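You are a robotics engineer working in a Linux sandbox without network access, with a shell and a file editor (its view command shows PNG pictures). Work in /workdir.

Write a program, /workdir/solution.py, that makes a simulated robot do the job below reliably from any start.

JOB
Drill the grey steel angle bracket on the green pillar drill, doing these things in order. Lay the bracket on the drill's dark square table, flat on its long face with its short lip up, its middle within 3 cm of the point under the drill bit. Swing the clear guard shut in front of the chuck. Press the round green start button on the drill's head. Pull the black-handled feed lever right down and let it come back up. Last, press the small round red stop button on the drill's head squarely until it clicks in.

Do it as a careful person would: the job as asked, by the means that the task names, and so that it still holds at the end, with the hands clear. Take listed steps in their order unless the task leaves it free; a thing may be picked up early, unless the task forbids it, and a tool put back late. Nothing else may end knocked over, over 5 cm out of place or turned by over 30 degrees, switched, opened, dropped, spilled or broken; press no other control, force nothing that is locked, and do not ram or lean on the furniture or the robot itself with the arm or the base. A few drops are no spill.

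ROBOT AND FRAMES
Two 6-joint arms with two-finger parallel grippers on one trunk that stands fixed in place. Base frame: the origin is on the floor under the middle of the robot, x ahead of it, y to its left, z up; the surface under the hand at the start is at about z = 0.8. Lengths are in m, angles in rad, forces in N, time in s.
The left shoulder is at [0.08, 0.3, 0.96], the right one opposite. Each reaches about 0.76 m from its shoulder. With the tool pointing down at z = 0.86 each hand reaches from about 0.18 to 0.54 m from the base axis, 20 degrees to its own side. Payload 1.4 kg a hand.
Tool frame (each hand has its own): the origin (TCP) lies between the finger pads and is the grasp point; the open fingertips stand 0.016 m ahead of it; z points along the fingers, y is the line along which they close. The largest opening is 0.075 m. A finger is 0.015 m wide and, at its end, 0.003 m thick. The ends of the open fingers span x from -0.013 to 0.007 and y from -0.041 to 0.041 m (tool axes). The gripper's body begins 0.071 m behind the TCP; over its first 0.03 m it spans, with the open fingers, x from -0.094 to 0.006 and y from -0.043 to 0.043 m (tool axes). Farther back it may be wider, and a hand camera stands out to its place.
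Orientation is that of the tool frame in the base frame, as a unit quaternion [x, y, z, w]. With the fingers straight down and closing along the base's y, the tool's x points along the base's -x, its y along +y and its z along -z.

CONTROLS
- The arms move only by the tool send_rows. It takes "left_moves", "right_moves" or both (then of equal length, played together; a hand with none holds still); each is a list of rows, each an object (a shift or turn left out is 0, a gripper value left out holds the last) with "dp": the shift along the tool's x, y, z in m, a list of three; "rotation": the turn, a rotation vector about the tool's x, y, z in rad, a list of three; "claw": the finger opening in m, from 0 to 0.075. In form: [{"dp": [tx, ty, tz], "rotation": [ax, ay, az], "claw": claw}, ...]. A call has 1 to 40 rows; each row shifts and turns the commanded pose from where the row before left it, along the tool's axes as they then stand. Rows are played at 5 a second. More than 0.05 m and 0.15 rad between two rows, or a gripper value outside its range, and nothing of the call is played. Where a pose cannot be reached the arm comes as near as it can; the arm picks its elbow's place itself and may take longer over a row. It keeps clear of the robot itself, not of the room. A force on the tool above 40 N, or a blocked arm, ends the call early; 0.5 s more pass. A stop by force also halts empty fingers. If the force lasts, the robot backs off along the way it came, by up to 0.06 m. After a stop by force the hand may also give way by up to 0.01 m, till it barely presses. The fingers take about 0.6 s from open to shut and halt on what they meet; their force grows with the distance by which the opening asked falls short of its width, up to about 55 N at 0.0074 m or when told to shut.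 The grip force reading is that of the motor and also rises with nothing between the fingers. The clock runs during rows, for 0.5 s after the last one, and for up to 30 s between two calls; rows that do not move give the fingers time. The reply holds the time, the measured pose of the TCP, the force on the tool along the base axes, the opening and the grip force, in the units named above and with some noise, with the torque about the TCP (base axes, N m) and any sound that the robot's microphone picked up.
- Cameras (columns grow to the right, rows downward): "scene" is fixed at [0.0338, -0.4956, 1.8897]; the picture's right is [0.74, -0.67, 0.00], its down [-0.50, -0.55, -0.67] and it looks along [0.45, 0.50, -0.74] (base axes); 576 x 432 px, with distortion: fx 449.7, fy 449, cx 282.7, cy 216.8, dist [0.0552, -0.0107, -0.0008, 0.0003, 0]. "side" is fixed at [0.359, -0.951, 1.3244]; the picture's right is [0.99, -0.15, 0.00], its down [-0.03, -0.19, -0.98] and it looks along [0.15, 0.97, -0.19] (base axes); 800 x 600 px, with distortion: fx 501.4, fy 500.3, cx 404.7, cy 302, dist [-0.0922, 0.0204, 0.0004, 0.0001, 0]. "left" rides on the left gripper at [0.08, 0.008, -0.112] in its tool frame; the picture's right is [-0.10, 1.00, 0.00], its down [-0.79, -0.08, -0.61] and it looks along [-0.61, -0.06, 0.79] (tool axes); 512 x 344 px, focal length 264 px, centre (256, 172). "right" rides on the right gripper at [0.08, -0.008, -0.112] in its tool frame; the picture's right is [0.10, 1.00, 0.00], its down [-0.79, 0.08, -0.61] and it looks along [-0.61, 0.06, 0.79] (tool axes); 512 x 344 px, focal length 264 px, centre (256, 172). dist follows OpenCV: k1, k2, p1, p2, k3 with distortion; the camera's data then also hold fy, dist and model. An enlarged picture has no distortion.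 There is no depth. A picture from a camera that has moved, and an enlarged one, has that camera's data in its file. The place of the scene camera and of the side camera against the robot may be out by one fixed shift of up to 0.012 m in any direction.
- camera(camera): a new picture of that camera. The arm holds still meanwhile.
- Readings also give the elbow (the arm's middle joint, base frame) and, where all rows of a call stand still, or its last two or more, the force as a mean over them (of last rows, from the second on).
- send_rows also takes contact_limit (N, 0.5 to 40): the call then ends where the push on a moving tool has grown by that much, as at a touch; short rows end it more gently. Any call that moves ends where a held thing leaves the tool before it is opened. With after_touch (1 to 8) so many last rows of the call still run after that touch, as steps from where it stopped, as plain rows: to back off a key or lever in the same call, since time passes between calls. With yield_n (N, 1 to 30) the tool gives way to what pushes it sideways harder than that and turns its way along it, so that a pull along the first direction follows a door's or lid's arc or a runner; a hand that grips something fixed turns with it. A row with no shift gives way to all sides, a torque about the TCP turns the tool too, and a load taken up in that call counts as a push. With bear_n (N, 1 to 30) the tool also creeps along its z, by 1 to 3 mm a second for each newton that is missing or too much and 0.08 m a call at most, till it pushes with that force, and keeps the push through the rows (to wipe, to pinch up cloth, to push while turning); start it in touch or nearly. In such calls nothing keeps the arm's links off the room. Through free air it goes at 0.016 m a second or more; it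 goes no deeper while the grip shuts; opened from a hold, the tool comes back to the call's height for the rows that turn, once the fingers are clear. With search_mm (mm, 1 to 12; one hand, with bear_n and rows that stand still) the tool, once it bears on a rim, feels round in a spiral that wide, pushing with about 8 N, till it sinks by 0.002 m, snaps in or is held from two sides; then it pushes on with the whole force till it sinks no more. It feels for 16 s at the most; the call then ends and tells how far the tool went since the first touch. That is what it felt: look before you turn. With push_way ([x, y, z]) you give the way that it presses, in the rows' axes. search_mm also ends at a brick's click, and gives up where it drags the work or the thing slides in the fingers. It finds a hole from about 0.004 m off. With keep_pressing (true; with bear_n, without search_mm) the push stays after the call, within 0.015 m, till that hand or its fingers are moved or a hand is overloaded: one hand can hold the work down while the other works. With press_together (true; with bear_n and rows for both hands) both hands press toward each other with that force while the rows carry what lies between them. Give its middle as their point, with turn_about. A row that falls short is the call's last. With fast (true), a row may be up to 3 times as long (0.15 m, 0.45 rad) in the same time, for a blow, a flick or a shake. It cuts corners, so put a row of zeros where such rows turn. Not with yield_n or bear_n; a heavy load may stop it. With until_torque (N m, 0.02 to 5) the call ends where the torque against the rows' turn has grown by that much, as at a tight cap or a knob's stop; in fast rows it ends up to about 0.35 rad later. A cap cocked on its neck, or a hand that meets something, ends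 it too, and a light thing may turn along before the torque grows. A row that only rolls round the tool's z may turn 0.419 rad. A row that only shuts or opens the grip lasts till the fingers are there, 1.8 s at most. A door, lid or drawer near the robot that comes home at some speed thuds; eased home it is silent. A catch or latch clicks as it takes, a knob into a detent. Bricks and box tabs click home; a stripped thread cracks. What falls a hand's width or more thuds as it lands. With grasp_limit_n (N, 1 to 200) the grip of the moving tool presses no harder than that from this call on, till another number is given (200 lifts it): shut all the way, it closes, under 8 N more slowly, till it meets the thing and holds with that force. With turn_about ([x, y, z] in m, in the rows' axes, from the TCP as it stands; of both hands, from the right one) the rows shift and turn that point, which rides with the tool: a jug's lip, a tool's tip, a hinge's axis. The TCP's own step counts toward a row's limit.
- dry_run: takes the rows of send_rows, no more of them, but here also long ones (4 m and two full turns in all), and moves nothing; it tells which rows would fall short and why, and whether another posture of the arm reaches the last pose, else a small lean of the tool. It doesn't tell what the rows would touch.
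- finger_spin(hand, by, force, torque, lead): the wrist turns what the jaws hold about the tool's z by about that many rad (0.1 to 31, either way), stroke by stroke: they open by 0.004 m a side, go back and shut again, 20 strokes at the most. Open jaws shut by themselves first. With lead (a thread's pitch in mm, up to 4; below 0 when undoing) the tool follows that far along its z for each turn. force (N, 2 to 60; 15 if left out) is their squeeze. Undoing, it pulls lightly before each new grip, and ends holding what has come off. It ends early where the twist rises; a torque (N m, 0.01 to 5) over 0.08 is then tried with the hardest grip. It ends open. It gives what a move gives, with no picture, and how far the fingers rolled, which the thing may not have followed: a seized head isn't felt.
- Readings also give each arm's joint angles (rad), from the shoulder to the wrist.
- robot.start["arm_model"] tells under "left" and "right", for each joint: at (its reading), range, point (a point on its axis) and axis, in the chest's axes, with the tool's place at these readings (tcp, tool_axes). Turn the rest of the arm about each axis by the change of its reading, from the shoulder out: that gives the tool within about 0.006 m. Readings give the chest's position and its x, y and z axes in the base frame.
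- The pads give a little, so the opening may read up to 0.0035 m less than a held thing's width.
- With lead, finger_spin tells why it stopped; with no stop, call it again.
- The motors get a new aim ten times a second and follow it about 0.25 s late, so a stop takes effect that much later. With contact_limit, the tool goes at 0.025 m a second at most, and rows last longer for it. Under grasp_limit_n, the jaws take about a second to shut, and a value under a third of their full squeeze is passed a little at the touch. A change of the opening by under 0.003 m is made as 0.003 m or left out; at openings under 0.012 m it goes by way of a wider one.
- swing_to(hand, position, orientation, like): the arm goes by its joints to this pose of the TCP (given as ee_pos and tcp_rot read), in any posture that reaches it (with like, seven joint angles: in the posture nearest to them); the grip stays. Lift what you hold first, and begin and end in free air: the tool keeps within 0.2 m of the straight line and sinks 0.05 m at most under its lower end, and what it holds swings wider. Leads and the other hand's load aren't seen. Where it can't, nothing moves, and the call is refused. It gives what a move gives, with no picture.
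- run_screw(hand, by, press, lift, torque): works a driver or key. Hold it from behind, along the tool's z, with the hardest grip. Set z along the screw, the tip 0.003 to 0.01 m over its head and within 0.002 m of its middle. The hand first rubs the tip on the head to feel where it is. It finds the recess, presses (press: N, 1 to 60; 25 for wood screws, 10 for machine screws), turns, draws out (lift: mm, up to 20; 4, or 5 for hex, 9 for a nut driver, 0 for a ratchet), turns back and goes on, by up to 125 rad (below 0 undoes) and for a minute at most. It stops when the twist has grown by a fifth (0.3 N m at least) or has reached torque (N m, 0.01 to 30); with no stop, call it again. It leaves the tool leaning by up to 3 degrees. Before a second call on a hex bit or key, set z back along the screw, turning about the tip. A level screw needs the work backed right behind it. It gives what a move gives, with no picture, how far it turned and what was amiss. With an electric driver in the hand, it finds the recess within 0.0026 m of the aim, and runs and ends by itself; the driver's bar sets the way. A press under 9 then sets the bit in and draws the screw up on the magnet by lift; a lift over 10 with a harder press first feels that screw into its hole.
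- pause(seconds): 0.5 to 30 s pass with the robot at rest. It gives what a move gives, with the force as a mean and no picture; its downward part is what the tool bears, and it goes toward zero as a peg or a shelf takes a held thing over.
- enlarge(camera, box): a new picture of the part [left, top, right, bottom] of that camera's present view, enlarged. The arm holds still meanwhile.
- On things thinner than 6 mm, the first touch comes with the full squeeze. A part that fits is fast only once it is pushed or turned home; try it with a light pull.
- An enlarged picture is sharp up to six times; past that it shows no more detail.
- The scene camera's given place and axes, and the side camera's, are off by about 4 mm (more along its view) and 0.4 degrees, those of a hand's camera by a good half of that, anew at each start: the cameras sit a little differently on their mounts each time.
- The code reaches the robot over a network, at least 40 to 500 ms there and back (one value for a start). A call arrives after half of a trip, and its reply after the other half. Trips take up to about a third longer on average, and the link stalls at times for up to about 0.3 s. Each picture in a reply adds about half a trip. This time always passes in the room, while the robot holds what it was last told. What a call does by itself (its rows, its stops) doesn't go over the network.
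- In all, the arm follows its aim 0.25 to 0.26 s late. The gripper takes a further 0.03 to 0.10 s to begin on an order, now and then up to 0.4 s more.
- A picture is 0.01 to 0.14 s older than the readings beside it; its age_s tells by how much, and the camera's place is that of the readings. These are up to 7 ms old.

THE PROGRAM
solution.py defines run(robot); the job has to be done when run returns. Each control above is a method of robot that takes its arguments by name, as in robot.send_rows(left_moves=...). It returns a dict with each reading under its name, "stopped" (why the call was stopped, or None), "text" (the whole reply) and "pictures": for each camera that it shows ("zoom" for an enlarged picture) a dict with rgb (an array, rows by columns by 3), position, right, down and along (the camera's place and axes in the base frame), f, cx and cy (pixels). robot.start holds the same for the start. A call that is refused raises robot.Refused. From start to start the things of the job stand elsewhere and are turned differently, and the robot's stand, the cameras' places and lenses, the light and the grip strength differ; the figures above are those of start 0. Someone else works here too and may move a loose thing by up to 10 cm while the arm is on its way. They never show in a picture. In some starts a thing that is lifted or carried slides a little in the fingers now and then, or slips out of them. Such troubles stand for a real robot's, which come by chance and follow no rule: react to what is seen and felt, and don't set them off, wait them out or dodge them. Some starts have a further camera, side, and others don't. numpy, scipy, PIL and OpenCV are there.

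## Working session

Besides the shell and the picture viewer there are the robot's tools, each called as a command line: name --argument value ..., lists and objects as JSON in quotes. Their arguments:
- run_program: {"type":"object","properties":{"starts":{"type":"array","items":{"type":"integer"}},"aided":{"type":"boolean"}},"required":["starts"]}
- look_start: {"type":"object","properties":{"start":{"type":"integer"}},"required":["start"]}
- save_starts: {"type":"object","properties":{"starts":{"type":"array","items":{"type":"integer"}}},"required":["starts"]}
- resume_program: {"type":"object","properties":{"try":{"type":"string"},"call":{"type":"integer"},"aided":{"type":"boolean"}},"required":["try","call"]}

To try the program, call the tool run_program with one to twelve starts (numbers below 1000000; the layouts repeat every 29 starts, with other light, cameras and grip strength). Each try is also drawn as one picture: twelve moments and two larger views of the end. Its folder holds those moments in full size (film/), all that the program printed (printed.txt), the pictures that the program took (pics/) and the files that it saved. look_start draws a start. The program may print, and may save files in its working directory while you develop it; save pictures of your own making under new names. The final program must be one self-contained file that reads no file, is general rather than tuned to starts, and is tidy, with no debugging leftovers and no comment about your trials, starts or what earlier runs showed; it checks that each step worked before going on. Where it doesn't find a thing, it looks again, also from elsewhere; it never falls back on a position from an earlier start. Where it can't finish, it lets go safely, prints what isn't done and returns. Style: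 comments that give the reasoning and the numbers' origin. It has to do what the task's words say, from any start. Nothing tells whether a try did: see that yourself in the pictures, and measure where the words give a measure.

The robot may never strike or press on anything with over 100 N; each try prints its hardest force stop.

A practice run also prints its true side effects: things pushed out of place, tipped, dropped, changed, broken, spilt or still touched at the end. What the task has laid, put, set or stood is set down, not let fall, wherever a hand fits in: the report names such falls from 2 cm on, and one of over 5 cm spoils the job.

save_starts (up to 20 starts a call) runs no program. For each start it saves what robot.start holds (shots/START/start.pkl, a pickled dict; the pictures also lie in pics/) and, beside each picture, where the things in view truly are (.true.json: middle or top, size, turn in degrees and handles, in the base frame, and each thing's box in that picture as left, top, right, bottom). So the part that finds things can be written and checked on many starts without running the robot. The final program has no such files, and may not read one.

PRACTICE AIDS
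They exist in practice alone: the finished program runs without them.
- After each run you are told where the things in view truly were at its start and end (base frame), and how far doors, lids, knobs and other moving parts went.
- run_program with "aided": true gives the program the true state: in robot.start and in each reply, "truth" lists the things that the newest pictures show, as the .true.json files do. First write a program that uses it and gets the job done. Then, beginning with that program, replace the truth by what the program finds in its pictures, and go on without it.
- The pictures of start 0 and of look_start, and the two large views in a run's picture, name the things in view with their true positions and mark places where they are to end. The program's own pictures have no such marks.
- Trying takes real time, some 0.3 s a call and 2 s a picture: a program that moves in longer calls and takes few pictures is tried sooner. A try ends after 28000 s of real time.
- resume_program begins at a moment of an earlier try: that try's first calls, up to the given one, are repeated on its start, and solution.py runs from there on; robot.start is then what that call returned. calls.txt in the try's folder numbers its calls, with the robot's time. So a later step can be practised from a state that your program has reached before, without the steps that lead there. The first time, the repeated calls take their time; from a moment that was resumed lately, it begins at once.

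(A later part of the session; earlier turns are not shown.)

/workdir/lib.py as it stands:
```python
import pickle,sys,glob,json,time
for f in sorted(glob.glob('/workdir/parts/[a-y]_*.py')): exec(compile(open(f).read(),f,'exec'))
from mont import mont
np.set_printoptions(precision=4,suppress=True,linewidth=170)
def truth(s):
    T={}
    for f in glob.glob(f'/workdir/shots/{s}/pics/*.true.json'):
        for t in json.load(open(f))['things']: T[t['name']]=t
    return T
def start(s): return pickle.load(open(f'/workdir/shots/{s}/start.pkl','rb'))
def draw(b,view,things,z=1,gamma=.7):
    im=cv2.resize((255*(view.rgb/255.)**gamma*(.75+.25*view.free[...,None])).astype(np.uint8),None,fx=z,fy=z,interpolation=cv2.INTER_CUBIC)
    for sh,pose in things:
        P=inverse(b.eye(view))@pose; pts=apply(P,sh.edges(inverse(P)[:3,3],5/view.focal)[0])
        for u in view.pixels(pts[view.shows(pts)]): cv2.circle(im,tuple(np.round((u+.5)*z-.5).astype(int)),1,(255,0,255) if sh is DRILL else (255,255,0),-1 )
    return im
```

```bash
cd /workdir && cat parts/c_view.py parts/d_kin.py parts/e_belief.py
```

```text
# ---------------------------------------------------------------- pictures

def camera_pose(picture):
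    axes = np.column_stack([picture[key] for key in ("right", "down", "along")])
    return frame(picture["position"], Rotation.from_matrix(axes).as_matrix())


def contrast(step):
    """Size of a step in log colour. A change of hue counts threefold, as shadows make none."""
    return np.sqrt(step.mean(-1) ** 2 + 9 * step.var(-1))


def is_grey(colours):
    """Bench and drill are green by 0.4 and more in log colour; a camera's cast stays under 0.25."""
    red, green, blue = colours.T
    return (np.abs(green - red) < .25) & (np.abs(blue - red) < .4)


class View:
    """One picture. Its methods take points in the camera's own axes."""

    def __init__(self, camera, picture):
        self.camera, self.pose = camera, camera_pose(picture)
        self.focal = picture["f"]
        self.centre = np.array([picture["cx"], picture["cy"]]) - .5
        self.rgb = np.asarray(picture["rgb"])
        if picture.get("dist") is not None:
            wanted = np.array([[self.focal, 0, picture["cx"]], [0, self.focal, picture["cy"]], [0, 0, 1]])
            lens = wanted.copy()
            lens[1, 1] = picture["fy"]
            self.rgb = cv2.undistort(self.rgb, lens, np.array(picture["dist"]), None, wanted)
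        # In logarithms brightness and colour cast drop out of every difference;
        # the 15 keeps the grain of dark parts from growing.
        self.log = cv2.GaussianBlur(np.log(self.rgb.astype(np.float32) + 15), (0, 0), .8)
        self.free = np.zeros(self.rgb.shape[:2], np.uint8)
        self.free[6:-6, 6:-6] = 1
        self.maps = {}

    def pixels(self, points):
        return self.focal * points[..., :2] / np.maximum(points[..., 2:], .01) + self.centre

    def cells(self, points):
        """Row and column of each point; those outside fall on the border, which is not free."""
        spots = np.clip(np.round(self.pixels(points)), 0, np.subtract(self.free.shape[::-1], 1)).astype(int)
        return spots[..., 1], spots[..., 0]

    def shows(self, points):
        return self.free[self.cells(points)] > 0

    def colours(self, points):
        return self.log[self.cells(points)]

    def block(self, points):
        """Leave out the part of the picture that a convex body with these corners covers."""
        hull = cv2.convexHull(np.round(self.pixels(points)).astype(np.int32))
        cv2.fillConvexPoly(self.free, hull, 0)
        cv2.polylines(self.free, [hull], True, 0, 7)

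    def normals(self, points, directions):
        along = self.pixels(points + 1e-3 * directions) - self.pixels(points)
        return along[:, ::-1] * (1, -1) / (length(along)[:, None] + 1e-12)

    def edge_maps(self, reach):
        """For eight directions, how clear an edge (0 to 1) lies within reach pixels of each place."""
        if not self.maps:
            across, down = cv2.Sobel(self.log, -1, 1, 0) / 8, cv2.Sobel(self.log, -1, 0, 1) / 8
            maps = np.array([contrast(across * np.cos(a) + down * np.sin(a)) for a in np.arange(8) * np.pi / 8])
            top = maps.max(0) + 1e-6
            self.maps[0] = (np.minimum(top / .1, 1) * (maps / top) ** 4 * self.free).astype(np.float32)
        if reach not in self.maps:
            self.maps[reach] = np.array([cv2.dilate(m, np.ones((2 * reach + 1,) * 2)) for m in self.maps[0]])
        return self.maps[reach]

    def scores(self, points, directions, tries, reach):
        """Mean edge clearness under each of several slightly different placings of the points."""
        normals = self.normals(points, directions)
        bins = np.round(np.arctan2(normals[:, 1], normals[:, 0]) * 8 / np.pi).astype(int) % 8
        return self.edge_maps(reach)[(bins, *self.cells(tries))].mean(1)

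    def match(self, points, directions, reach):
        """Look across each edge point, up to reach pixels; give the edge found and its weight."""
        spots, normals = self.pixels(points), self.normals(points, directions)
        offsets = np.arange(-reach - 1, reach + 1.01, .5)
        line = spots[:, None] + offsets[:, None] * normals[:, None]
        profile = 0
        for aside in (-1, 0, 1):
            grid = (line + aside * (normals[:, ::-1] * (1, -1))[:, None]).astype(np.float32)
            profile = profile + cv2.remap(self.log, grid, None, cv2.INTER_LINEAR, None, cv2.BORDER_REPLICATE) / 3
        steps = contrast(profile[:, 2:] - profile[:, :-2])
        before, here, after, offsets = steps[:, :-2], steps[:, 1:-1], steps[:, 2:], offsets[2:-2]
        # Of several clear edges (0.15 and over) the nearest is the likeliest; 0.015 is mere grain.
        merit = np.minimum(here, .15) * np.exp(-.5 * (offsets / (.6 * reach)) ** 2) * (here >= before) * (here >= after)
        best = np.arange(len(points)), merit.argmax(1)
        bend = np.minimum(before[best] - 2 * here[best] + after[best], -1e-9)
        found = offsets[best[1]] + np.clip(.25 * (before[best] - after[best]) / bend, -.5, .5)
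        return spots + found[:, None] * normals, normals, np.minimum(here[best] / .1, 1) * (merit[best] > .015)

    def misses(self, points, targets, normals):
        """Pixels from each point to its edge, and how they change with a twist of the points."""
        slope = np.column_stack([normals, -(normals * points[:, :2]).sum(1) / points[:, 2]])
        slope *= self.focal / points[:, 2:]
        return ((targets - self.pixels(points)) * normals).sum(1), np.hstack([np.cross(points, slope), slope])


# ---------------------------------------------------------------- the arms' build

# From robot.start["arm_model"]: six joints, each as its offset from the one before and its axis.
SHOULDER = {"left": np.array([.06, .3, .96]), "right": np.array([.06, -.3, .96])}
CHAIN = [((0, 0, 0), Z), ((.02, 0, 0), Y), ((0, 0, .264), Y), ((-.06, 0, .245), Y), ((0, 0, .074), -X), ((0, 0, 0), Z)]
WRIST_TO_TOOL = frame((.044, 0, .1663))
UPPER_ARM, FOREARM, ELBOW_STRAIGHT = .264, .2523, .2402
# The elbow is kept 0.25 rad short of straight, where the arm no longer follows a pose well.
LOWEST = np.array([-2, -1.2, ELBOW_STRAIGHT + .25, -1.53, -1.53, -2.05])
HIGHEST = np.array([2, 1.9, 2.9, 1.53, 1.53, 2.05])
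# N m per rad, from the sag under known loads.
STIFFNESS = np.array([80, 80, 80, 10, 10, 10.])


def links(hand, joints):
    """The frames of the six joints and of the tool."""
    poses = [frame(SHOULDER[hand])]
    for (offset, axis), angle in zip(CHAIN, joints):
        poses.append(poses[-1] @ frame(offset, turn(axis * angle)))
    return poses[1:] + [poses[-1] @ WRIST_TO_TOOL]


def forward(hand, joints):
    return links(hand, joints)[-1]


def joints_for(hand, pose):
    """The joints that give a pose; out of reach, the elbow comes out straight."""
    wrist = (pose @ inverse(WRIST_TO_TOOL))[:3, 3] - SHOULDER[hand]
    heading = np.arctan2(wrist[1], wrist[0])
    axes = turn(-Z * heading) @ pose[:3, :3]
    tilt = (np.arctan2(axes[0, 2], axes[2, 2]) + np.pi / 2) % (2 * np.pi) - np.pi / 2
    out = np.hypot(*wrist[:2]) - .02 - .074 * np.sin(tilt)
    up = wrist[2] - .074 * np.cos(tilt)
    bend = np.arccos(np.clip((out ** 2 + up ** 2 - UPPER_ARM ** 2 - FOREARM ** 2) / (2 * UPPER_ARM * FOREARM), -1, 1))
    shoulder = np.arctan2(out, up) - np.arctan2(FOREARM * np.sin(bend), UPPER_ARM + FOREARM * np.cos(bend))
    elbow = bend + ELBOW_STRAIGHT
    return np.array([heading, shoulder, elbow, tilt - shoulder - elbow,
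                     np.arcsin(np.clip(axes[1, 2], -1, 1)), np.arctan2(axes[1, 0], axes[1, 1])])


def jacobian(hand, joints):
    """Rows: the tool's shift and turn (base axes). Columns: the joints."""
    *poses, tool = links(hand, joints)
    axes = np.array([pose[:3, :3] @ axis for pose, (_, axis) in zip(poses, CHAIN)])
    return np.hstack([np.cross(axes, tool[:3, 3] - np.array(poses)[:, :3, 3]), axes]).T


def room(joints):
    """Radians left to the nearest joint limit."""
    return min((joints - LOWEST).min(), (HIGHEST - joints).min())


def read_pose(reply, hand):
    return frame(reply[hand + "_ee_pos"], Rotation.from_quat(reply[hand + "_tcp_rot"]).as_matrix())


# ---------------------------------------------------------------- where things are

class Belief:
    """One Kalman filter for the drill, the bracket and the errors of cameras and arms.

    The readings are off by degrees, so the drill itself is the measuring gauge: each picture
    that shows it tells where the camera, and with it the hand, truly is.
    All poses that this class gives are in the drill's frame.
    """

    DRILL, BRACKET = np.s_[0:4], np.s_[4:10]
    MOUNT = {"scene": np.s_[10:16], "side": np.s_[16:22], "right": np.s_[22:28], "left": np.s_[28:34]}
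    OFFSETS = {"right": np.s_[34:40], "left": np.s_[40:46]}
    SHIFT = {"right": np.s_[46:49], "left": np.s_[49:52]}

    def __init__(self, start):
        self.state, self.doubt = np.zeros(52), np.zeros((52, 52))
        self.joints, self.mounts = {}, {}
        self.anchor, self.holder = np.eye(4), None
        # The search for the drill begins ahead of the robot, on a bench at the given z = 0.8.
        self.state[self.DRILL] = .65, 0, .8 - BENCH_Z, 0
        # The spreads are those that the robot's description gives for its cameras and joints.
        for camera in ("scene", "side"):
            self.forget(self.MOUNT[camera], [.006] * 3 + [.006, .006, .008])
        for hand in HANDS:
            self.forget(self.MOUNT[hand], [.004] * 3 + [.0018, .0018, .003])
            self.forget(self.OFFSETS[hand], [.012] * 3 + [.035] * 3)
            self.forget(self.SHIFT[hand], [.002] * 3)
            self.joints[hand] = joints_for(hand, read_pose(start, hand))
            self.mounts[hand] = inverse(read_pose(start, hand)) @ camera_pose(start["pictures"][hand])

    def forget(self, part, spreads):
        self.doubt[part, :] = self.doubt[:, part] = 0
        self.loosen(part, spreads)

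    def loosen(self, part, spreads):
        self.doubt[part, part] += np.diag(np.square(spreads))

    def note(self, hand, pose):
        """Take in a pose reading. The errors wander by about 0.3 degrees and 2 mm per rad of motion."""
        joints = joints_for(hand, pose)
        travel = np.sqrt(length(joints - self.joints[hand]))
        self.loosen(self.OFFSETS[hand], travel * np.array([.002] * 3 + [.005] * 3))
        self.loosen(self.SHIFT[hand], [travel * .001] * 3)
        self.joints[hand] = joints

    def drill(self):
        """The drill's frame in the robot's."""
        return frame(self.state[:3], turn(Z * self.state[3]))

    def base(self, hand):
        return inverse(self.drill()) @ frame(self.state[self.SHIFT[hand]])

    def links(self, hand, joints):
        return self.base(hand) @ np.array(links(hand, joints + self.state[self.OFFSETS[hand]]))

    def tool(self, hand):
        return self.links(hand, self.joints[hand])[-1]

    def joints_for(self, hand, pose):
        """What the joints read when the tool truly has this pose."""
        return joints_for(hand, inverse(self.base(hand)) @ pose) - self.state[self.OFFSETS[hand]]

    def eye(self, view):
        if view.camera in HANDS:
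            given = self.tool(view.camera) @ self.mounts[view.camera]
        else:
            given = inverse(self.drill()) @ view.pose
        return given @ nudge(self.state[self.MOUNT[view.camera]])

    def bracket(self):
        carrier = self.tool(self.holder) if self.holder else np.eye(4)
        return carrier @ self.anchor @ nudge(self.state[self.BRACKET])

    def put_drill(self, pose):
        moved = self.drill() @ pose
        self.state[self.DRILL] = *moved[:3, 3], np.radians(yaw_of(moved))
        self.forget(self.DRILL, [.02, .02, .006, .06])

    def put_bracket(self, pose, spread):
        """The bracket lies flat about there; it may be turned by 0.1 rad for each cm of spread."""
        self.holder, self.anchor = None, pose
        self.state[self.BRACKET] = 0
        self.forget(self.BRACKET, [.002, .002, 10 * spread, spread, spread, .0007])

    def take_bracket(self, hand):
        self.anchor = inverse(self.tool(hand)) @ self.bracket()
        self.holder = hand
        self.state[self.BRACKET] = 0
        self.forget(self.BRACKET, [.04] * 3 + [.004] * 3)

    def scan(self, view, shape, places, half, step):
        """Slide the shape over a level grid round each place; give the best poses, best first."""
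        to_camera = inverse(self.eye(view))
        ticks = np.arange(-half, half + 1e-6, step)
        grid = np.array(list(itertools.product(ticks, ticks, [0])))
        found = []
        for place in places:
            pose = to_camera @ place
            points, directions = shape.edges(inverse(pose)[:3, 3], 8 / view.focal)
            points, directions = apply(pose, points), directions @ pose[:3, :3].T
            reach = int(np.clip(.6 * step * view.focal / length(pose[:3, 3]), 1, 4))
            scores = view.scores(points, directions, points + (grid @ to_camera[:3, :3].T)[:, None], reach)
            found.append((scores.max(), shifted(place, grid[scores.argmax()])))
        return [pose for _, pose in sorted(found, key=lambda item: -item[0])]

    def fit(self, view, shape, where):
        """Update by the edges of a shape that stands at where(self); give the share of them found."""
        def seen():
            return inverse(self.eye(view)) @ where(self)

        def edges(pose):
            eye = inverse(pose)[:3, 3]
            points, directions = shape.edges(eye, 5 / view.focal)
            keep = view.shows(apply(pose, points))
            if shape is BRACKET:
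                keep &= ~DRILL.hides(apply(where(self), points) + .001 * Z, apply(where(self), eye))
            return points[keep], directions[keep] @ pose[:3, :3].T

        first, before = seen(), self.state
        slopes = []
        for step in np.eye(len(before)) * 1e-5:
            self.state = before + step
            slopes.append(twist_of(seen() @ inverse(first)) / 1e-5)
        self.state, slopes = before, np.transpose(slopes)
        spread = slopes @ self.doubt @ slopes.T
        points, directions = edges(first)
        if len(points) < 25:
            return 0
        twist = likeliest_twist(view, apply(first, points), directions, spread)
        for reach in (5, 4, 3, 2, 2):
            pose = nudge(twist) @ first
            points, directions = edges(pose)
            if len(points) < 25:
                return 0
            targets, normals, clearness = view.match(apply(pose, points), directions, reach)
            for _ in range(4):
                misses, rates = view.misses(apply(nudge(twist) @ first, points), targets, normals)
                # Neighbours on an edge err together, so each point counts as if good to 2 pixels only.
                weights = clearness / (1 + (3 * misses / reach) ** 2) / 4
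                left = np.linalg.inv(rates.T @ (weights[:, None] * rates) + np.linalg.inv(spread))
                twist = twist + left @ (rates.T @ (weights * misses) - np.linalg.solve(spread, twist))
        gain = self.doubt @ slopes.T @ np.linalg.inv(spread)
        for _ in range(3):
            self.state = self.state + gain @ twist_of(nudge(twist) @ first @ inverse(seen()))
        self.doubt = self.doubt - gain @ (spread - left) @ gain.T
        return np.mean((np.abs(misses) < 1.2) & (clearness > .2))


def likeliest_twist(view, points, directions, spread):
    """Search the whole of a twist's spread in ever finer draws, since edges draw in only from near."""
    draws = np.random.default_rng(0)
    root = np.linalg.cholesky((spread + spread.T) / 2)
    few = slice(None, None, 1 + len(points) // 200)
    points, directions = points[few], directions[few]
    best = np.zeros((1, 6))
    for width, count, reach in ((1.3, 6000, 2), (.45, 2500, 1), (.15, 1500, 1)):
        tries = np.vstack([best, draws.choice(best, count) + width * draws.standard_normal((count, 6))])
        twists = tries @ root.T
        moved = points @ Rotation.from_rotvec(-twists[:, :3]).as_matrix() + twists[:, None, 3:]
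        merit = view.scores(points, directions, moved, reach) - .003 * (tries ** 2).sum(1)
        best = tries[np.argsort(-merit)[:25]]
    return root @ best[0]
```

```bash
cd /workdir && cat parts/f_arm.py; cat harness.py; cat lg.sh; cat solution.py
```

```text
# ---------------------------------------------------------------- moving the arms

def box_round(points, by):
    return np.min(points, 0) - by, np.max(points, 0) + by


def box_distances(points, boxes):
    """From each box (rows) to each point (columns); below 0 inside."""
    outside = np.maximum(boxes[:, None, 0] - points, points - boxes[:, None, 1])
    return length(np.maximum(outside, 0)) + np.minimum(outside.max(2), 0)


CLAMPS = [((x - .016, -.143, BENCH_Z), (x + .016, .143, -.095)) for x in (-.107, .212)]
FIXTURES = [box[:2] for box in (TABLE, FENCE, FOOT, HEAD, COVER)] + CLAMPS + [
    ((BENCH_FRONT - .01, -2, -1), (.5, 2, BENCH_Z)),                    # bench
    ((.135, -.035, BENCH_Z), (.205, .035, .25)),                        # column
    ((-.020, -.020, .123), (.020, .020, .25)),                          # chuck
    ((-.010, -.010, .075), (.010, .010, .125)),                         # bit
    ((-.100, -2, BENCH_Z), (.5, -.53, .15)),                            # the neighbouring workplaces
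    ((-.130, .40, BENCH_Z), (.5, 2, 0))]
BUTTON_BOXES = [box_round([*BUTTONS, LAMP], np.array([0, .011, .011]))]
LEVER_BOXES = [box_round([on_lever(r)], .014) for r in np.arange(.03, .2, .02)]


def guard_boxes(opened):
    pane = [(.07, along) for along in np.arange(0, .11, .02)] + [(.02, 0), (.045, 0)]
    knob = [on_guard(out, .091, .18, opened) for out in (.07, .095)]
    return [box_round([on_guard(*spot, z, opened) for z in (.10, .21)], .008) for spot in pane] + [box_round(knob, .009)]


def gripper_balls(opening):
    """The gripper as balls (tool x, y, z, radius), from the robot's description and its own pictures."""
    balls = [(.087, 0, -.122, .021), (.045, 0, -.125, .01), (-.044, 0, -.115, .042), (-.044, 0, -.16, .04)]
    balls += [(x, y, z, .008) for x in (-.088, -.044, 0) for y in (-.037, 0, .037) for z in (-.066, -.092)]
    for side, z in itertools.product((-1, 1), np.arange(.015, -.07, -.016)):
        thick = np.interp(z, (-.055, -.014, .016), (.024, .008, .002))
        far = np.interp(z, (-.06, .012), (-.06, -.008))
        balls += [(x, side * (opening / 2 + out), z, .002) for x, out in ((.005, thick), (far / 2, .7 * thick), (far, 0))]
    return np.array(balls)


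# The rest of the arm as balls, each on the frame of a joint: forearm, wrist, wrist motor.
ARM_BALLS = [(2, (-.06, 0, z), .045) for z in (.04, .11, .18)] + [(3, (0, 0, 0), .045), (3, (-.085, 0, .074), .034)]


class Arm:
    """Moves one hand to true poses in the drill's frame, though its joints are soft and stick."""

    def __init__(self, job, hand):
        self.job, self.hand = job, hand
        self.command = read_pose(job.robot.start, hand)     # rows are steps from this pose
        self.command_sure = False
        self.width = job.robot.start[hand + "_gripper_width"]
        self.posture = job.robot.start[hand + "_joint angles"]
        self.trim = np.zeros(6)                             # what friction and sag take off the joints
        self.heard = ""
        self.resting = False

    @property
    def belief(self):
        return self.job.belief

    @property
    def pose(self):
        return self.belief.tool(self.hand)

    @property
    def loaded(self):
        return self.belief.holder == self.hand

    def heading(self, point):
        """The yaw in which the arm reaches out to a point."""
        way = point - apply(self.belief.base(self.hand), SHOULDER[self.hand])
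        return np.degrees(np.arctan2(way[1], way[0]))

    # -- what can be reached

    def clearance(self, joints, balls, boxes):
        poses = self.belief.links(self.hand, joints)
        centres = np.vstack([apply(poses[-1], balls[:, :3])] + [apply(poses[k], at) for k, at, _ in ARM_BALLS])
        return (box_distances(centres, boxes) - np.r_[balls[:, 3], [r for *_, r in ARM_BALLS]]).min()

    def ease(self, poses, balls, boxes, wanted=.008):
        """0 or less where a pose is out of reach or hits a box; 1 with 0.2 rad and the wanted clearance to spare."""
        least = 1
        for pose in poses:
            joints = self.belief.joints_for(self.hand, pose)
            least = min(least, room(joints) / .2)
            if least > 0:
                least = min(least, self.clearance(joints, balls, boxes) / wanted)
            if least <= 0:
                break
        return least

    def route(self, goal):
        """Joint waypoints to a pose: straight if that is clear, else drawn back and up at both ends."""
        balls, boxes = gripper_balls(self.width), self.job.obstacles()
        if self.loaded:
            corners = apply(inverse(self.pose) @ self.belief.bracket(), BRACKET_CORNERS)
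            balls = np.vstack([balls, np.column_stack([corners, np.full(len(corners), .004)])])
        ends = [self.belief.joints[self.hand], self.belief.joints_for(self.hand, goal)]
        near = [self.clearance(end, balls, boxes) - .003 for end in ends]

        def clear(a, b, widening):
            # Under way the hand trails by 2 cm or so; only near the ends may it come as close as they do.
            for joints in np.linspace(a, b, 3 + int(length(b - a) / .06)):
                need = min(.025, *(gap + widening * length(joints - end) for gap, end in zip(near, ends)))
                if self.clearance(joints, balls, boxes) < need:
                    return False
            return True

        def ways_out(end, widening):
            pose = self.belief.links(self.hand, end)[-1]
            vias = [self.belief.joints_for(self.hand, shifted(pose, (-back, 0, up)))
                    for back, up in itertools.product((0, .04, .09, .15), (0, .04, .09, .15, .22))]
            return [end] + [via for via in vias[1:] if room(via) > 0 and clear(end, via, widening)]

        for widening in (.04, 0):
            if clear(*ends, widening):
                return ends[1:]
            pairs = itertools.product(*(ways_out(end, widening) for end in ends))
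            for a, b in sorted(pairs, key=lambda vias: length(np.diff([ends[0], *vias, ends[1]], axis=0)).sum()):
                if clear(a, b, widening):
                    return [a, b, ends[1]]
        raise Trouble("no free way for the %s hand" % self.hand)

    # -- sending

    def take_in(self, reply):
        self.belief.note(self.hand, read_pose(reply, self.hand))
        self.width = reply[self.hand + "_gripper_width"]
        self.posture = reply[self.hand + "_joint angles"]
        self.heard += str(reply.get("heard", ""))
        if reply["stopped"]:
            # A stop leaves the command about where the hand stands.
            self.command, self.command_sure = read_pose(reply, self.hand), False
            self.trim = np.zeros(6)
            raise Trouble("the %s hand was stopped: %s" % (self.hand, reply["stopped"]))

    def play(self, rows, **options):
        for first in range(0, len(rows), 40):
            self.take_in(self.job.robot.send_rows(**{self.hand + "_moves": rows[first:first + 40]}, **options))

    def send(self, waypoints, step, force=(0, 0, 0), share=1):
        """Lead the command through joint waypoints, step metres a row, offset so as to exert a force.

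        A held bracket's weight is borne by the given share.
        """
        rows = []
        self.resting = False
        for joints in waypoints:
            wrench = np.r_[force, 0., 0, 0]
            if self.loaded:
                arm = (self.belief.bracket() @ np.r_[BRACKET_BALANCE, 1] - self.pose[:, 3])[:3]
                wrench += share * BRACKET_WEIGHT * np.r_[Z, np.cross(arm, Z)]
            wrench = (wrench.reshape(2, 3) @ self.belief.drill()[:3, :3].T).ravel()
            goal = np.clip(joints + self.trim + wrench @ jacobian(self.hand, joints) / STIFFNESS, LOWEST, HIGHEST)
            here = joints_for(self.hand, self.command)
            rates = [jacobian(self.hand, q) @ (goal - here) for q in (here, goal)]
            count = 1 + int(max(max(length(rate[:3]), .3 * length(rate[3:])) for rate in rates) / step)
            for between in np.linspace(here, goal, count + 1)[1:]:
                pose = forward(self.hand, between)
                twist = twist_of(inverse(self.command) @ pose)
                rows.append({"dp": twist[3:].tolist(), "rotation": twist[:3].tolist()})
                self.command = pose
        self.play(rows + [{}])

    def grip(self, opening, limit=200):
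        self.play([{"claw": opening}, {}], grasp_limit_n=limit)

    def move(self, pose, step=.008, **load):
        self.send([self.belief.joints_for(self.hand, pose)], step, **load)

    def travel(self, goal):
        """A long move through free air."""
        self.trim = np.zeros(6)
        self.send(self.route(goal), .02 if self.loaded else .028)

    def correct(self, pose):
        """Add what the joints fell short to the trim; over 0.08 rad it would be a contact, not friction."""
        short = self.belief.joints_for(self.hand, pose) - self.belief.joints[self.hand]
        self.trim = np.clip(self.trim + .85 * short, -.08, .08)

    def miss(self, pose):
        return length((self.pose - pose)[:3, 3])

    def creep(self, goal, within=.002):
        """Go straight to a pose in legs of 15 mm, correcting after each, and settle there."""
        start = self.pose
        gap = twist_of(inverse(start) @ goal)
        legs = 1 + int(max(length(gap[3:]), .15 * length(gap[:3])) / .015)
        for leg in range(1, legs + 4):
            pose = blend(start, goal, min(leg / legs, 1))
            self.move(pose)
            if leg >= legs and self.miss(goal) < within:
                return
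            self.correct(pose)
        if self.miss(goal) > within + .008:
            raise Trouble("something is in the way of the %s hand" % self.hand)

    def rest(self):
        """Park high and to the side, clear of the drill and of the other arm's work."""
        if not self.resting:
            place = SHOULDER[self.hand] * (1, 1.4, 1) + (.27, 0, .14)
            self.travel(inverse(self.belief.drill()) @ frame(place, aim(0, 60)))
            self.confirm_command()
            self.resting = True

    def confirm_command(self):
        """Rows only tell steps. After a stop, a swing to the pose already held makes the command known again."""
        if not self.command_sure:
            quaternion = Rotation.from_matrix(self.command[:3, :3]).as_quat()
            self.take_in(self.job.robot.swing_to(hand=self.hand, position=self.command[:3, 3].tolist(),
                                                 orientation=quaternion.tolist(), like=list(self.posture)))
            self.command_sure = True

"development only: logs every call, and every fit against the truth"
import sys; sys.path.insert(0,'/workdir')
import lib, pickle, numpy as np, time, traceback
from lib import *
class Proxy:
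    def __init__(s,robot,replay=None):
        s.r=robot; s.start=replay[0][2] if replay else robot.start; s.Refused=getattr(robot,'Refused',KeyError); s.log=[('start',{},s.start)]; s.T={}; s.take(s.start); s.replay=replay; s.t=0
    def take(s,o):
        for t in o.get('truth',[]) or []: s.T[t['name']]=t
        s.t=o.get('time',getattr(s,'t',0))
    def __getattr__(s,n):
        def f(**k):
            if s.replay and len(s.log)<len(s.replay):
                assert s.replay[len(s.log)][0]==n,(len(s.log),n); o=s.replay[len(s.log)][2]
            else: o=getattr(s.r,n)(**k)
            s.log.append((n,k,o)); s.take(o)
            ex=[l for l in o['text'].split('\n') if l.startswith(('heard','stopped')) or 'out of reach' in l or 'itself' in l]
            if ex: out('   !',len(s.log)-1,[e[:110] for e in ex])
            return o
        return f
LOG=[]
def out(*a): LOG.append(' '.join(str(x) for x in a))
def P(T): return '(%.3f %.3f %.3f y%.0f)'%(*T[:3,3],yaw_of(T))
def instrument(px,pics):
    S={}
    def wrap(cls,name,after=None,before=None):
        f=getattr(cls,name)
        def g(self,*a,**k):
            if cls is Job: S['job']=self
            if before: before(self,*a,**k)
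            r=f(self,*a,**k)
            if after: after(self,r,*a,**k)
            return r
        setattr(cls,name,g)
    def tb():
        B=px.T.get('engine bracket'); D=px.T.get('drill table')
        return '' if not B or not D else 'true (%.3f %.3f %.3f y%.0f t%s)'%(*(np.array(B['centre'])-D['top']-[0,0,.015]),B['yaw']-90,B['tilt'])
    def now(n): return px.T.get(n,{}).get('now')
    def head(n,fmt=lambda *a,**k:''): return lambda s,*a,**k: out('#%d t%.0f %s'%(len(px.log)-1,px.t,n),fmt(*a,**k))
    ft=Belief.fit
    def fit(b,view,shape,where):
        T0=b.tool(view.camera) if view.camera in HANDS else None
        q=ft(b,view,shape,where); S['q']=q; S['d']=twist_of(inverse(T0)@b.tool(view.camera)) if T0 is not None else np.zeros(6)
        if shape is BRACKET: S.setdefault('bq',[]).append(round(float(q),2))
        return q
    Belief.fit=fit
    def shot(j,v,tag):
        if v is None: return
        im=draw(j.belief,v,[(DRILL,np.eye(4))]+([(BRACKET,j.belief.bracket())] if j.bracket_known else [])); im=cv2.resize(im,(512,344))
        if v.camera in HANDS: im=np.ascontiguousarray(im[::-1,::-1])
        cv2.putText(im,'%d %s %s'%(len(px.log)-1,v.camera,tag),(5,18),0,.6,(255,255,0),2); pics[len(px.log)-1]=im
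    def ag(j,r,v): out('   gauge #%d'%(len(px.log)-1),v.camera,'q%.2f'%S['q'],np.degrees(S['d'][:3]).round(1),(S['d'][3:]*1000).round()); shot(j,v,'q%.2f'%S['q'])
    wrap(Job,'gauge',ag)
    def asb(j,r,v): out('   spot',r,S.pop('bq',''),P(j.belief.bracket()),tb()); shot(j,v,str(r))
    wrap(Job,'spot_bracket',asb)
    wrap(Job,'check_grip',lambda j,r,a: out('   grip',S.pop('bq',''),P(j.belief.bracket()),np.degrees(twist_of(j.belief.bracket())[:3]).round(1),'moved',np.degrees(j.belief.state[4:7]).round(1),(j.belief.state[7:10]*1000).round(),tb()))
    wrap(Job,'carry',before=head('carry',lambda w,t:'%s %s'%(w,P(t))))
    wrap(Job,'drag',before=head('drag',lambda h,ax,by,p:'%s %s %s'%(h,by.round(3),p)))
    wrap(Job,'see_guard',lambda j,r,h: out('   guard',r,j.guard,'true',now('chuck guard')))
    wrap(Job,'see_panel',lambda j,r,h: out('   panel',h,r[2]))
    for n in ('find_bracket','set_down','shut_guard','switch','pull_lever','recover','finish'): wrap(Job,n,before=head(n))
    def ac(a,r,goal,**k): out('   creep',a.hand[0],'#%d'%(len(px.log)-1),((a.pose-goal)[:3,3]*1000).round(1),np.degrees(twist_of(inverse(goal)@a.pose)[:3]).round(1),'trim',np.degrees(a.trim).round(1))
    wrap(Arm,'creep',ac)
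    def am(a,r,pose,step=0,**k):
        if 'force' in k: out('      push',a.hand[0],np.round(k['force'],1),((a.pose-pose)[:3,3]*1000).round(1),np.degrees(twist_of(inverse(pose)@a.pose)[:3]).round(1),'F',px.log[-1][2][a.hand+'_force'],'w',a.width,'lev %.1f'%(LEVER_REST-np.degrees(np.arctan2(a.pose[2,3]-.3,.02-a.pose[0,3]))),now('drill feed lever'))
    wrap(Arm,'move',am)
def run(robot,replay=None):
    px=Proxy(robot,replay); pics={}; instrument(px,pics); t0=time.process_time()
    lib.print=lambda *a: (out('PRINT',*a),print(*a))
    try: lib.run(px)
    except Exception: tb=[l for l in traceback.format_exc().split('\n') if l.startswith('  File') and 'harness' not in l]; tb=[l.split('/')[-1] for l in tb]+[traceback.format_exc().split('\n')[-2][:200]]; out(*tb); print(tb[-3:])
    out('calls',len(px.log),'t',px.t,'cpu %.0f'%(time.process_time()-t0)); print(LOG[-1])
    if robot is None: print('\n'.join(LOG)); return pics
    open('dev.txt','w').write('\n'.join(LOG)+'\n'); pickle.dump(px.log,open('calls.pkl','wb')); pickle.dump({k:cv2.imencode('.jpg',v)[1] for k,v in pics.items()},open('shots.pkl','wb'))

def resume(runname,n):
    return lambda robot: run(robot,pickle.load(open(f'/workdir/runs/{runname}/calls.pkl','rb'))[:n+1])
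#!/bin/sh
sed 's/-0\./-./g; s/ 0\./ ./g; s/\[0\./[./g; s/  */ /g' runs/$1/dev.txt | cut -c1-170
import sys; sys.path.insert(0,'/workdir')
import harness, lib
from lib import *
from harness import out
def pull(self):
    radius=.175; hand='right'; axes=aim(10,100)
    def holding(axes, pulled): return frame(on_lever(radius, pulled), axes)
    arm = self.use(hand); arm.grip(.06); arm.travel(backed(holding(axes, 0), .075)); self.gauge(self.hand_view(hand)); arm.creep(holding(axes, 0))
    px=self.robot
    def angle():
        x, _, z = arm.pose[:3, 3] - LEVER_HUB
        return LEVER_REST - np.degrees(np.arctan2(z, -x))
    play=arm.play
    def move(pulled,force,step):
        way = on_lever(1, pulled + 1) - on_lever(1, pulled)
        arm.send([self.belief.joints_for(hand,holding(aim(10,p0+(p1-p0)*pulled/100),pulled))], step, force=force * way / length(way))
        return '%.0f/%.0f:%.1f'%(angle(),px.T['drill feed lever']['now'],force)
    for grip,p0,p1,top in ((8,100,100,14),(12,92,112,14),(20,92,112,24)):
        arm.play=play; arm.grip(.06); arm.creep(holding(aim(10,p0), 0))
        arm.grip(0,limit=grip); arm.trim=np.zeros(6); pulled,force=0,2; o=[]
        arm.play=lambda rows,**k: play(rows[:-1],**k)
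        try:
            while force<top and len(o)<32:
                ahead=pulled+5; o.append(move(ahead,force,.03)); pulled=angle(); force+=.35*(ahead-pulled)
            for back in np.linspace(pulled,0,10): o.append(move(back,1.5,.03))
        except Trouble as t: o.append(str(t)[:90]); arm.play=play; arm.grip(.06); arm.move(backed(arm.pose,.08),step=.015); arm.confirm_command(); arm.travel(backed(holding(axes, 0), .075))
        print(grip,p0,p1,arm.width,*o)
    arm.play=play; arm.grip(.06); arm.move(backed(holding(axes, 0), .08), step=.015)
lib.Job.pull_lever=pull
run=harness.resume('009_start6',104)
```

```bash
cd /workdir && cat parts/g_job.py | head -330
```

```text
# ---------------------------------------------------------------- the job

JAWS = .036             # opening round the 8 mm lip: 14 mm of play a side
TIP = np.array([.004, 0, .016])     # the foremost spot of the shut fingers, in the tool's frame

# The fence stands 30 mm behind the bit and the bracket is 25 mm from middle to side,
# so aiming 8 mm short of the bit leaves 13 mm to the fence and 22 mm to the task's limit.
GOALS = [flat(-.008, 0, 0, yaw) for yaw in (0, 180)]
# The hand's camera forbids fingers flatter than 50 degrees on the bench, and the drill's head
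# forbids steeper ones under the bit. So the bracket is mostly set down at the table's front
# and taken anew, and where no arm reaches both it and the table, on the bench before that.
TABLE_STOPS = [flat(x, y, 0, yaw + half) for half in (0, 180) for yaw in (0, 20, -20, 40)
               for y in (0, -.035) for x in (-.058, -.068)]
BENCH_STOPS = [flat(x, y, BENCH_Z, yaw) for x, y in ((-.10, -.27), (-.17, -.23), (-.19, -.14), (-.19, 0))
               for yaw in (0, 30, -30, 180)]


def surface_at(x, y):
    """The levels at which a bracket could lie with its middle there."""
    levels = [high[2] for low, high, _ in (TABLE, FOOT) if low[0] < x < high[0] and low[1] < y < high[1]]
    return levels or [BENCH_Z]


def grasp(bracket, end, pitch):
    """The tool's pose on the lip, from one end or the other, with its tips 2 mm above the flange."""
    axes = aim(end, pitch)
    return bracket @ frame((0, LIP_Y, .010 - (axes @ (.007, 0, .017))[2]), axes)


def hover(pose):
    """Where the hand stands before and after it works at a pose: off the lip's end and a bit higher."""
    return shifted(backed(pose, .055), .015 * Z)


def touching(point, axes):
    return frame(point - axes @ TIP, axes)


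def slides_freely(start, by):
    """Whether the bracket can slide that far, keeping 1 cm from the drill's foot or drawing away from it."""
    blocks = np.array([FOOT[:2], *CLAMPS])[:, :, :2]
    rim = apply(start, [(x, y, 0) for x in (-.025, 0, .025) for y in np.linspace(-.045, .045, 7)])[:, :2]
    shares = np.linspace(0, 1, 12)
    gaps = np.array([box_distances(rim + share * by[:2], blocks).min() for share in shares])
    return (gaps >= np.minimum(.01, gaps[0] + .3 * shares * length(by))).all()


class Job:
    def __init__(self, robot):
        self.robot = robot
        self.belief = Belief(robot.start)
        self.arms = {hand: Arm(self, hand) for hand in HANDS}
        self.guard = 90             # degrees open, until it has been seen
        self.bracket_known = False
        self.gauged = set()         # hands whose camera has seen the drill
        self.known_holds = {}
        self.pressed = False        # whether the button pressed last was the green one

    def obstacles(self, but=None):
        """Boxes round everything near the drill but the thing that is to be touched."""
        things = {"guard": guard_boxes(self.guard), "lever": LEVER_BOXES, "buttons": BUTTON_BOXES}
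        if self.bracket_known and not self.belief.holder:
            things["bracket"] = [box_round(apply(self.belief.bracket(), BRACKET_CORNERS), 0)]
        return np.array(FIXTURES + [box for name in things if name != but for box in things[name]])

    def use(self, hand):
        for other in HANDS:
            if other != hand:
                self.arms[other].rest()
        return self.arms[hand]

    # -- looking

    def attempt(self, view, shape, where, least, prepare=None):
        """Fit a shape on a copy of the belief; give the share of edges found and the copy, if that is enough."""
        trial = copy.deepcopy(self.belief)
        if prepare:
            prepare(trial)
        share = trial.fit(view, shape, where)
        return (share, trial) if share >= least else (0, None)

    def adopt(self, *attempts):
        share, trial = max(attempts, key=lambda item: item[0], default=(0, None))
        self.belief = trial or self.belief
        return trial is not None

    def hand_view(self, hand):
        view = View(hand, self.robot.camera(camera=hand)["pictures"][hand])
        self.belief.note(hand, view.pose @ inverse(self.belief.mounts[hand]))
        for body in gripper_bodies(self.arms[hand].width):
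            view.block(apply(inverse(self.belief.eye(view)) @ self.belief.tool(hand), body))
        return view

    def fixed_view(self, camera, point, radius):
        """An enlarged picture round a point, or None where the camera doesn't cover it."""
        whole = View(camera, self.robot.start["pictures"][camera])
        point = apply(inverse(self.belief.eye(whole)), point)
        half = radius * whole.focal / point[2] * np.array([4 / 3, 1])
        size = np.array(whole.free.shape[::-1])
        if not whole.shows(point) or (2 * half >= size).any():
            return None
        corner = np.clip(whole.pixels(point) - half, 0, size - 2 * half)
        box = np.r_[corner, corner + 2 * half].astype(int).tolist()
        return View(camera, self.robot.enlarge(camera=camera, box=box)["pictures"]["zoom"])

    def gauge(self, view):
        """Correct the camera's pose by the drill. Chance finds a third of its edges, a true fit over half."""
        return self.adopt(self.attempt(view, DRILL, lambda belief: np.eye(4), .5))

    def viewpoint(self, arm, point, distances, pitches, wanted=.03):
        """The first of the easiest poses from which a point shows just ahead of the fingertips, and its ease."""
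        balls, boxes = gripper_balls(arm.width), self.obstacles()
        best = 0, None
        for distance, pitch, swing in itertools.product(distances, pitches, (.5, 0, 1)):
            axes = aim(swing * arm.heading(point), pitch)
            # The fingers leave free what lies within 30 degrees of the tool's axis, seen from the camera.
            eye = point - distance * axes @ about(Y, -20) @ Z
            pose = frame(eye - axes @ self.belief.mounts[arm.hand][:3, 3], axes)
            if not DRILL.hides(point[None], eye)[0]:
                best = max(best, (arm.ease([pose], balls, boxes, wanted), pose), key=lambda item: item[0])
            if best[0] == 1:
                break
        return best

    def look(self, hand, point, distances, pitches, wanted=.03):
        """Bring a hand's camera to bear on a point. Give the picture, or None where the arm can't."""
        ease, pose = self.viewpoint(self.arms[hand], np.array(point), distances, pitches, wanted)
        if pose is None:
            return None
        self.use(hand).travel(pose)
        view = self.hand_view(hand)
        if self.gauge(view):
            self.gauged.add(hand)
        return view

    def calibrate(self, hand):
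        """Before an arm first works near anything, it looks at the drill's table from a safe way off."""
        for point in ((-.08, 0, .002), (-.10, .06, .002), (-.10, -.06, .002)):
            if hand not in self.gauged:
                self.look(hand, point, (.36, .42, .31), (35, 45, 25, 55), wanted=.07)
        if hand not in self.gauged:
            raise Trouble("the %s hand's camera does not make out the drill" % hand)

    def find_drill(self):
        start = self.robot.start
        for hand, arm in self.arms.items():
            view = View(hand, start["pictures"][hand])
            self.adopt(self.attempt(view, fingers(arm.width), lambda belief: belief.tool(hand), .7))
        places = [flat(x, y, 0, yaw) for x in np.arange(-.2, .21, .1) for y in np.arange(-.4, .41, .1)
                  for yaw in range(-30, 31, 6)]

        def search(view):
            return self.adopt(*(self.attempt(view, DRILL, lambda belief: np.eye(4), .62, lambda b: b.put_drill(pose))
                                for pose in self.belief.scan(view, DRILL, places, .048, .008)[:5]))

        fixed = [camera for camera in ("scene", "side") if camera in start["pictures"]]
        found = any(search(View(camera, start["pictures"][camera])) for camera in fixed)
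        for arm in self.arms.values():
            # Straight up first: what stands on the bench round the hands is not known.
            arm.move(shifted(arm.pose, .12 * Z), step=.028)
            arm.rest()
        found = found or any(search(View(camera, self.robot.camera(camera=camera)["pictures"][camera])) for camera in fixed)
        if not found:
            raise Trouble("the drill is not to be seen")

    def bracket_attempt(self, view, pose, spread):
        share, trial = self.attempt(view, BRACKET, Belief.bracket, .7, lambda belief: belief.put_bracket(pose, spread))
        if trial is None:
            return 0, None
        flange = apply(inverse(trial.eye(view)) @ trial.bracket(), FLANGE_SPOTS)
        shown = view.shows(flange)
        return (share, trial) if shown.mean() > .5 and is_grey(view.colours(flange[shown])).mean() > .6 else (0, None)

    def spot_bracket(self, view):
        """Find the bracket in a picture: where it is thought to be, else wherever something grey shows."""
        if view is None:
            return False
        if self.bracket_known and self.adopt(self.bracket_attempt(view, self.lying(), .008)):
            return True
        eye = self.belief.eye(view)
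        spots = np.array([(x, y, z) for x in np.arange(BENCH_FRONT, .25, .03) for y in np.arange(-.5, .3, .03)
                          for z in surface_at(x, y)])
        tops = apply(inverse(eye), spots + .008 * Z)
        spots = spots[view.shows(tops) & is_grey(view.colours(tops)) & ~DRILL.hides(spots + .008 * Z, eye[:3, 3])]
        places = [flat(*spot, yaw) for spot in spots for yaw in range(0, 360, 12)]
        found = self.adopt(*(self.bracket_attempt(view, pose, .008)
                             for pose in self.belief.scan(view, BRACKET, places, .016, .004)[:10]))
        self.bracket_known |= found
        return found

    def lying(self):
        """The bracket's pose, taken as flat on the nearest level."""
        pose = self.belief.bracket()
        level = min((BENCH_Z, FOOT[1][2], 0), key=lambda z: abs(z - pose[2, 3]))
        return flat(*pose[:2, 3], level, yaw_of(pose))

    def find_bracket(self):
        """Look where the bracket was last, then over the bench and the table with every camera there is."""
        spots = [(-.06, -.25, BENCH_Z), (-.18, -.05, BENCH_Z), (-.05, 0, 0), (.08, -.3, BENCH_Z),
                 (-.15, -.38, BENCH_Z), (-.15, .2, BENCH_Z)]
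        if self.bracket_known:
            spots.insert(0, self.lying()[:3, 3])
        for count, spot in enumerate(spots):
            point = np.add(spot, .01 * Z)
            for hand in sorted(HANDS, key=lambda hand: (hand not in self.gauged, not abs(self.arms[hand].heading(point)) < 50)):
                self.calibrate(hand)
                view = self.look(hand, point, (.36, .3, .44), (30, 20, 42, 52), wanted=.05)
                if view:
                    break
            if self.spot_bracket(view):
                return
            for camera in ("scene", "side") if count in (1, len(spots) - 1) else ():
                if camera in self.robot.start["pictures"]:
                    view = self.fixed_view(camera, (0, -.15, -.06), .33)
                    if view and self.gauge(view) and self.spot_bracket(view):
                        return
        self.bracket_known = False
        raise Trouble("the bracket is not to be seen lying flat")

    def look_closely(self, hand):
        """A last look from just over the bracket. False if it is not where the plan has it."""
        before = self.lying()
        self.calibrate(hand)
        view = self.look(hand, before[:3, 3] + .02 * Z, (.21, .25, .3), (45, 35, 52, 25, 60), wanted=.025)
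        if not self.spot_bracket(view):
            raise Trouble("the bracket is gone")
        return length(apply(before, BRACKET_CORNERS) - apply(self.lying(), BRACKET_CORNERS)).max() < .02

    # -- the bracket

    def holds(self, bracket):
        """The ease of each way (hand, end, pitch) in which the lip of a bracket lying there can be held."""
        key = bracket.round(4).tobytes()
        if key not in self.known_holds:
            balls, boxes = gripper_balls(JAWS), self.obstacles(but="bracket")
            ways = self.known_holds[key] = {}
            for way in itertools.product(HANDS, (0, 180), (46, 50, 38, 25, 10, 58, 66, 74, 82)):
                pose = grasp(bracket, *way[1:])
                ease = self.arms[way[0]].ease([pose, hover(pose), shifted(pose, .012 * Z)], balls, boxes)
                if ease > .25:
                    ways[way] = ease
        return self.known_holds[key]

    def best_carry(self, start, stops, legs):
        """The easiest (ease, way, target) that begins a passage to a goal by way of stops, in that many legs."""
        best = 0, None, None
        here = self.holds(start)
        for target in stops[legs - 1] if here else ():
            there = self.holds(target)
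            ease, way = max(((min(here[way], there[way]), way) for way in here if way in there),
                            key=lambda item: item[0], default=(0, None))
            if ease > best[0] and legs > 1:
                ease = min(ease, max(self.best_carry(target, stops, fewer)[0] for fewer in range(1, legs)))
            if ease > best[0]:
                best = ease, way, target
            if best[0] == 1:
                break
        return best

    def plan_carry(self, start):
        """The next carry toward the goal. Each further leg has to be paid for with more ease."""
        stops = [GOALS, TABLE_STOPS, BENCH_STOPS]
        best = 0, None, None
        for legs in (1, 2) if start[2, 3] > -.01 else (1, 2, 3):
            ease, way, target = self.best_carry(start, stops, legs)
            if ease > best[0]:
                best = ease, way, target
            if best[0] > .5:
                break
        return best

    def plan_drag(self, start):
        """The shortest slide on the bench after which the bracket is easy to pick up: (hand, axes, shift)."""
        balls, boxes = gripper_balls(0), self.obstacles(but="bracket")
        spot = apply(start, DRAG_SPOT)
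        shifts = [np.array([x, y, 0]) for x in np.arange(-.27, .04, .03) for y in np.arange(-.15, .13, .03)]
        for by in sorted(shifts, key=length)[1:]:
            end = shifted(start, by)
            # Dragging is good to a centimetre or so, so the bracket has to be easy to take short of its aim too.
            if (end[0, 3] < BENCH_FRONT + .055 or not slides_freely(start, by)
                    or any(self.plan_carry(shifted(end, off))[0] <= .5 for off in (-.012 * by / length(by), 0 * by))):
                continue
            best = 0, None, None
            for (hand, arm), roll, pitch in itertools.product(self.arms.items(), (0, 90, -90), (40, 48, 56, 64, 72)):
                axes = aim(arm.heading(spot), pitch, roll)
                poses = [touching(spot + off, axes) for off in (0 * by, by, .03 * Z)]
                ease = arm.ease(poses, balls, boxes, wanted=.004)
                if min(ease, .7) > best[0]:
                    best = min(ease, .7), hand, axes
            if best[0] > .25:
                return (*best[1:], by)
        raise Trouble("the bracket lies where no hand can take or drag it")

    def drag(self, hand, axes, by, press):
        """Press the shut fingertips on the flange, over the bracket's balance point, and draw it along."""
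        arm = self.use(hand)
        start = touching(apply(self.lying(), DRAG_SPOT), axes)
        arm.grip(0)
        arm.travel(shifted(start, .035 * Z))
        arm.creep(shifted(start, .004 * Z))
        arm.trim = np.zeros(6)
        pull = np.zeros(3)
        arm.move(start, force=-press * Z)
        legs = 1 + int(length(by) / .015)
        for leg in range(1, legs + 5):
            pose = shifted(start, by * min(leg / legs, 1))
            arm.move(pose, force=pull - press * Z)
            short = (pose - arm.pose)[:3, 3] * (1, 1, 0)
            if leg >= legs and length(short) < .005:
                break
            # The arm gives about 1 mm to 0.12 N. Pulling with more than 0.8 of the push would only skid.
            pull += 120 * short
            pull *= min(1, .8 * press / length(pull))
        reached = arm.pose
        self.belief.put_bracket(shifted(self.lying(), (reached - start)[:3, 3] * (1, 1, 0)), .008)
        lifted = frame(reached[:3, 3], axes)
        arm.move(lifted, step=.015)
        arm.move(shifted(lifted, .04 * Z), step=.015)
        arm.grip(.075)

    def check_grip(self, arm):
        """See how the bracket sits in the fingers now, and where the hand is under its weight."""
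        view = self.hand_view(arm.hand)
        self.belief.loosen(Belief.BRACKET, [.06, .02, .06, .003, .001, .003])
        self.adopt(self.attempt(view, BRACKET, Belief.bracket, .65))
        view.block(apply(inverse(self.belief.eye(view)) @ self.belief.bracket(), BRACKET_CORNERS[BRACKET_CORNERS[:, 2] < .01]))
        view.maps.clear()
        self.gauge(view)
```

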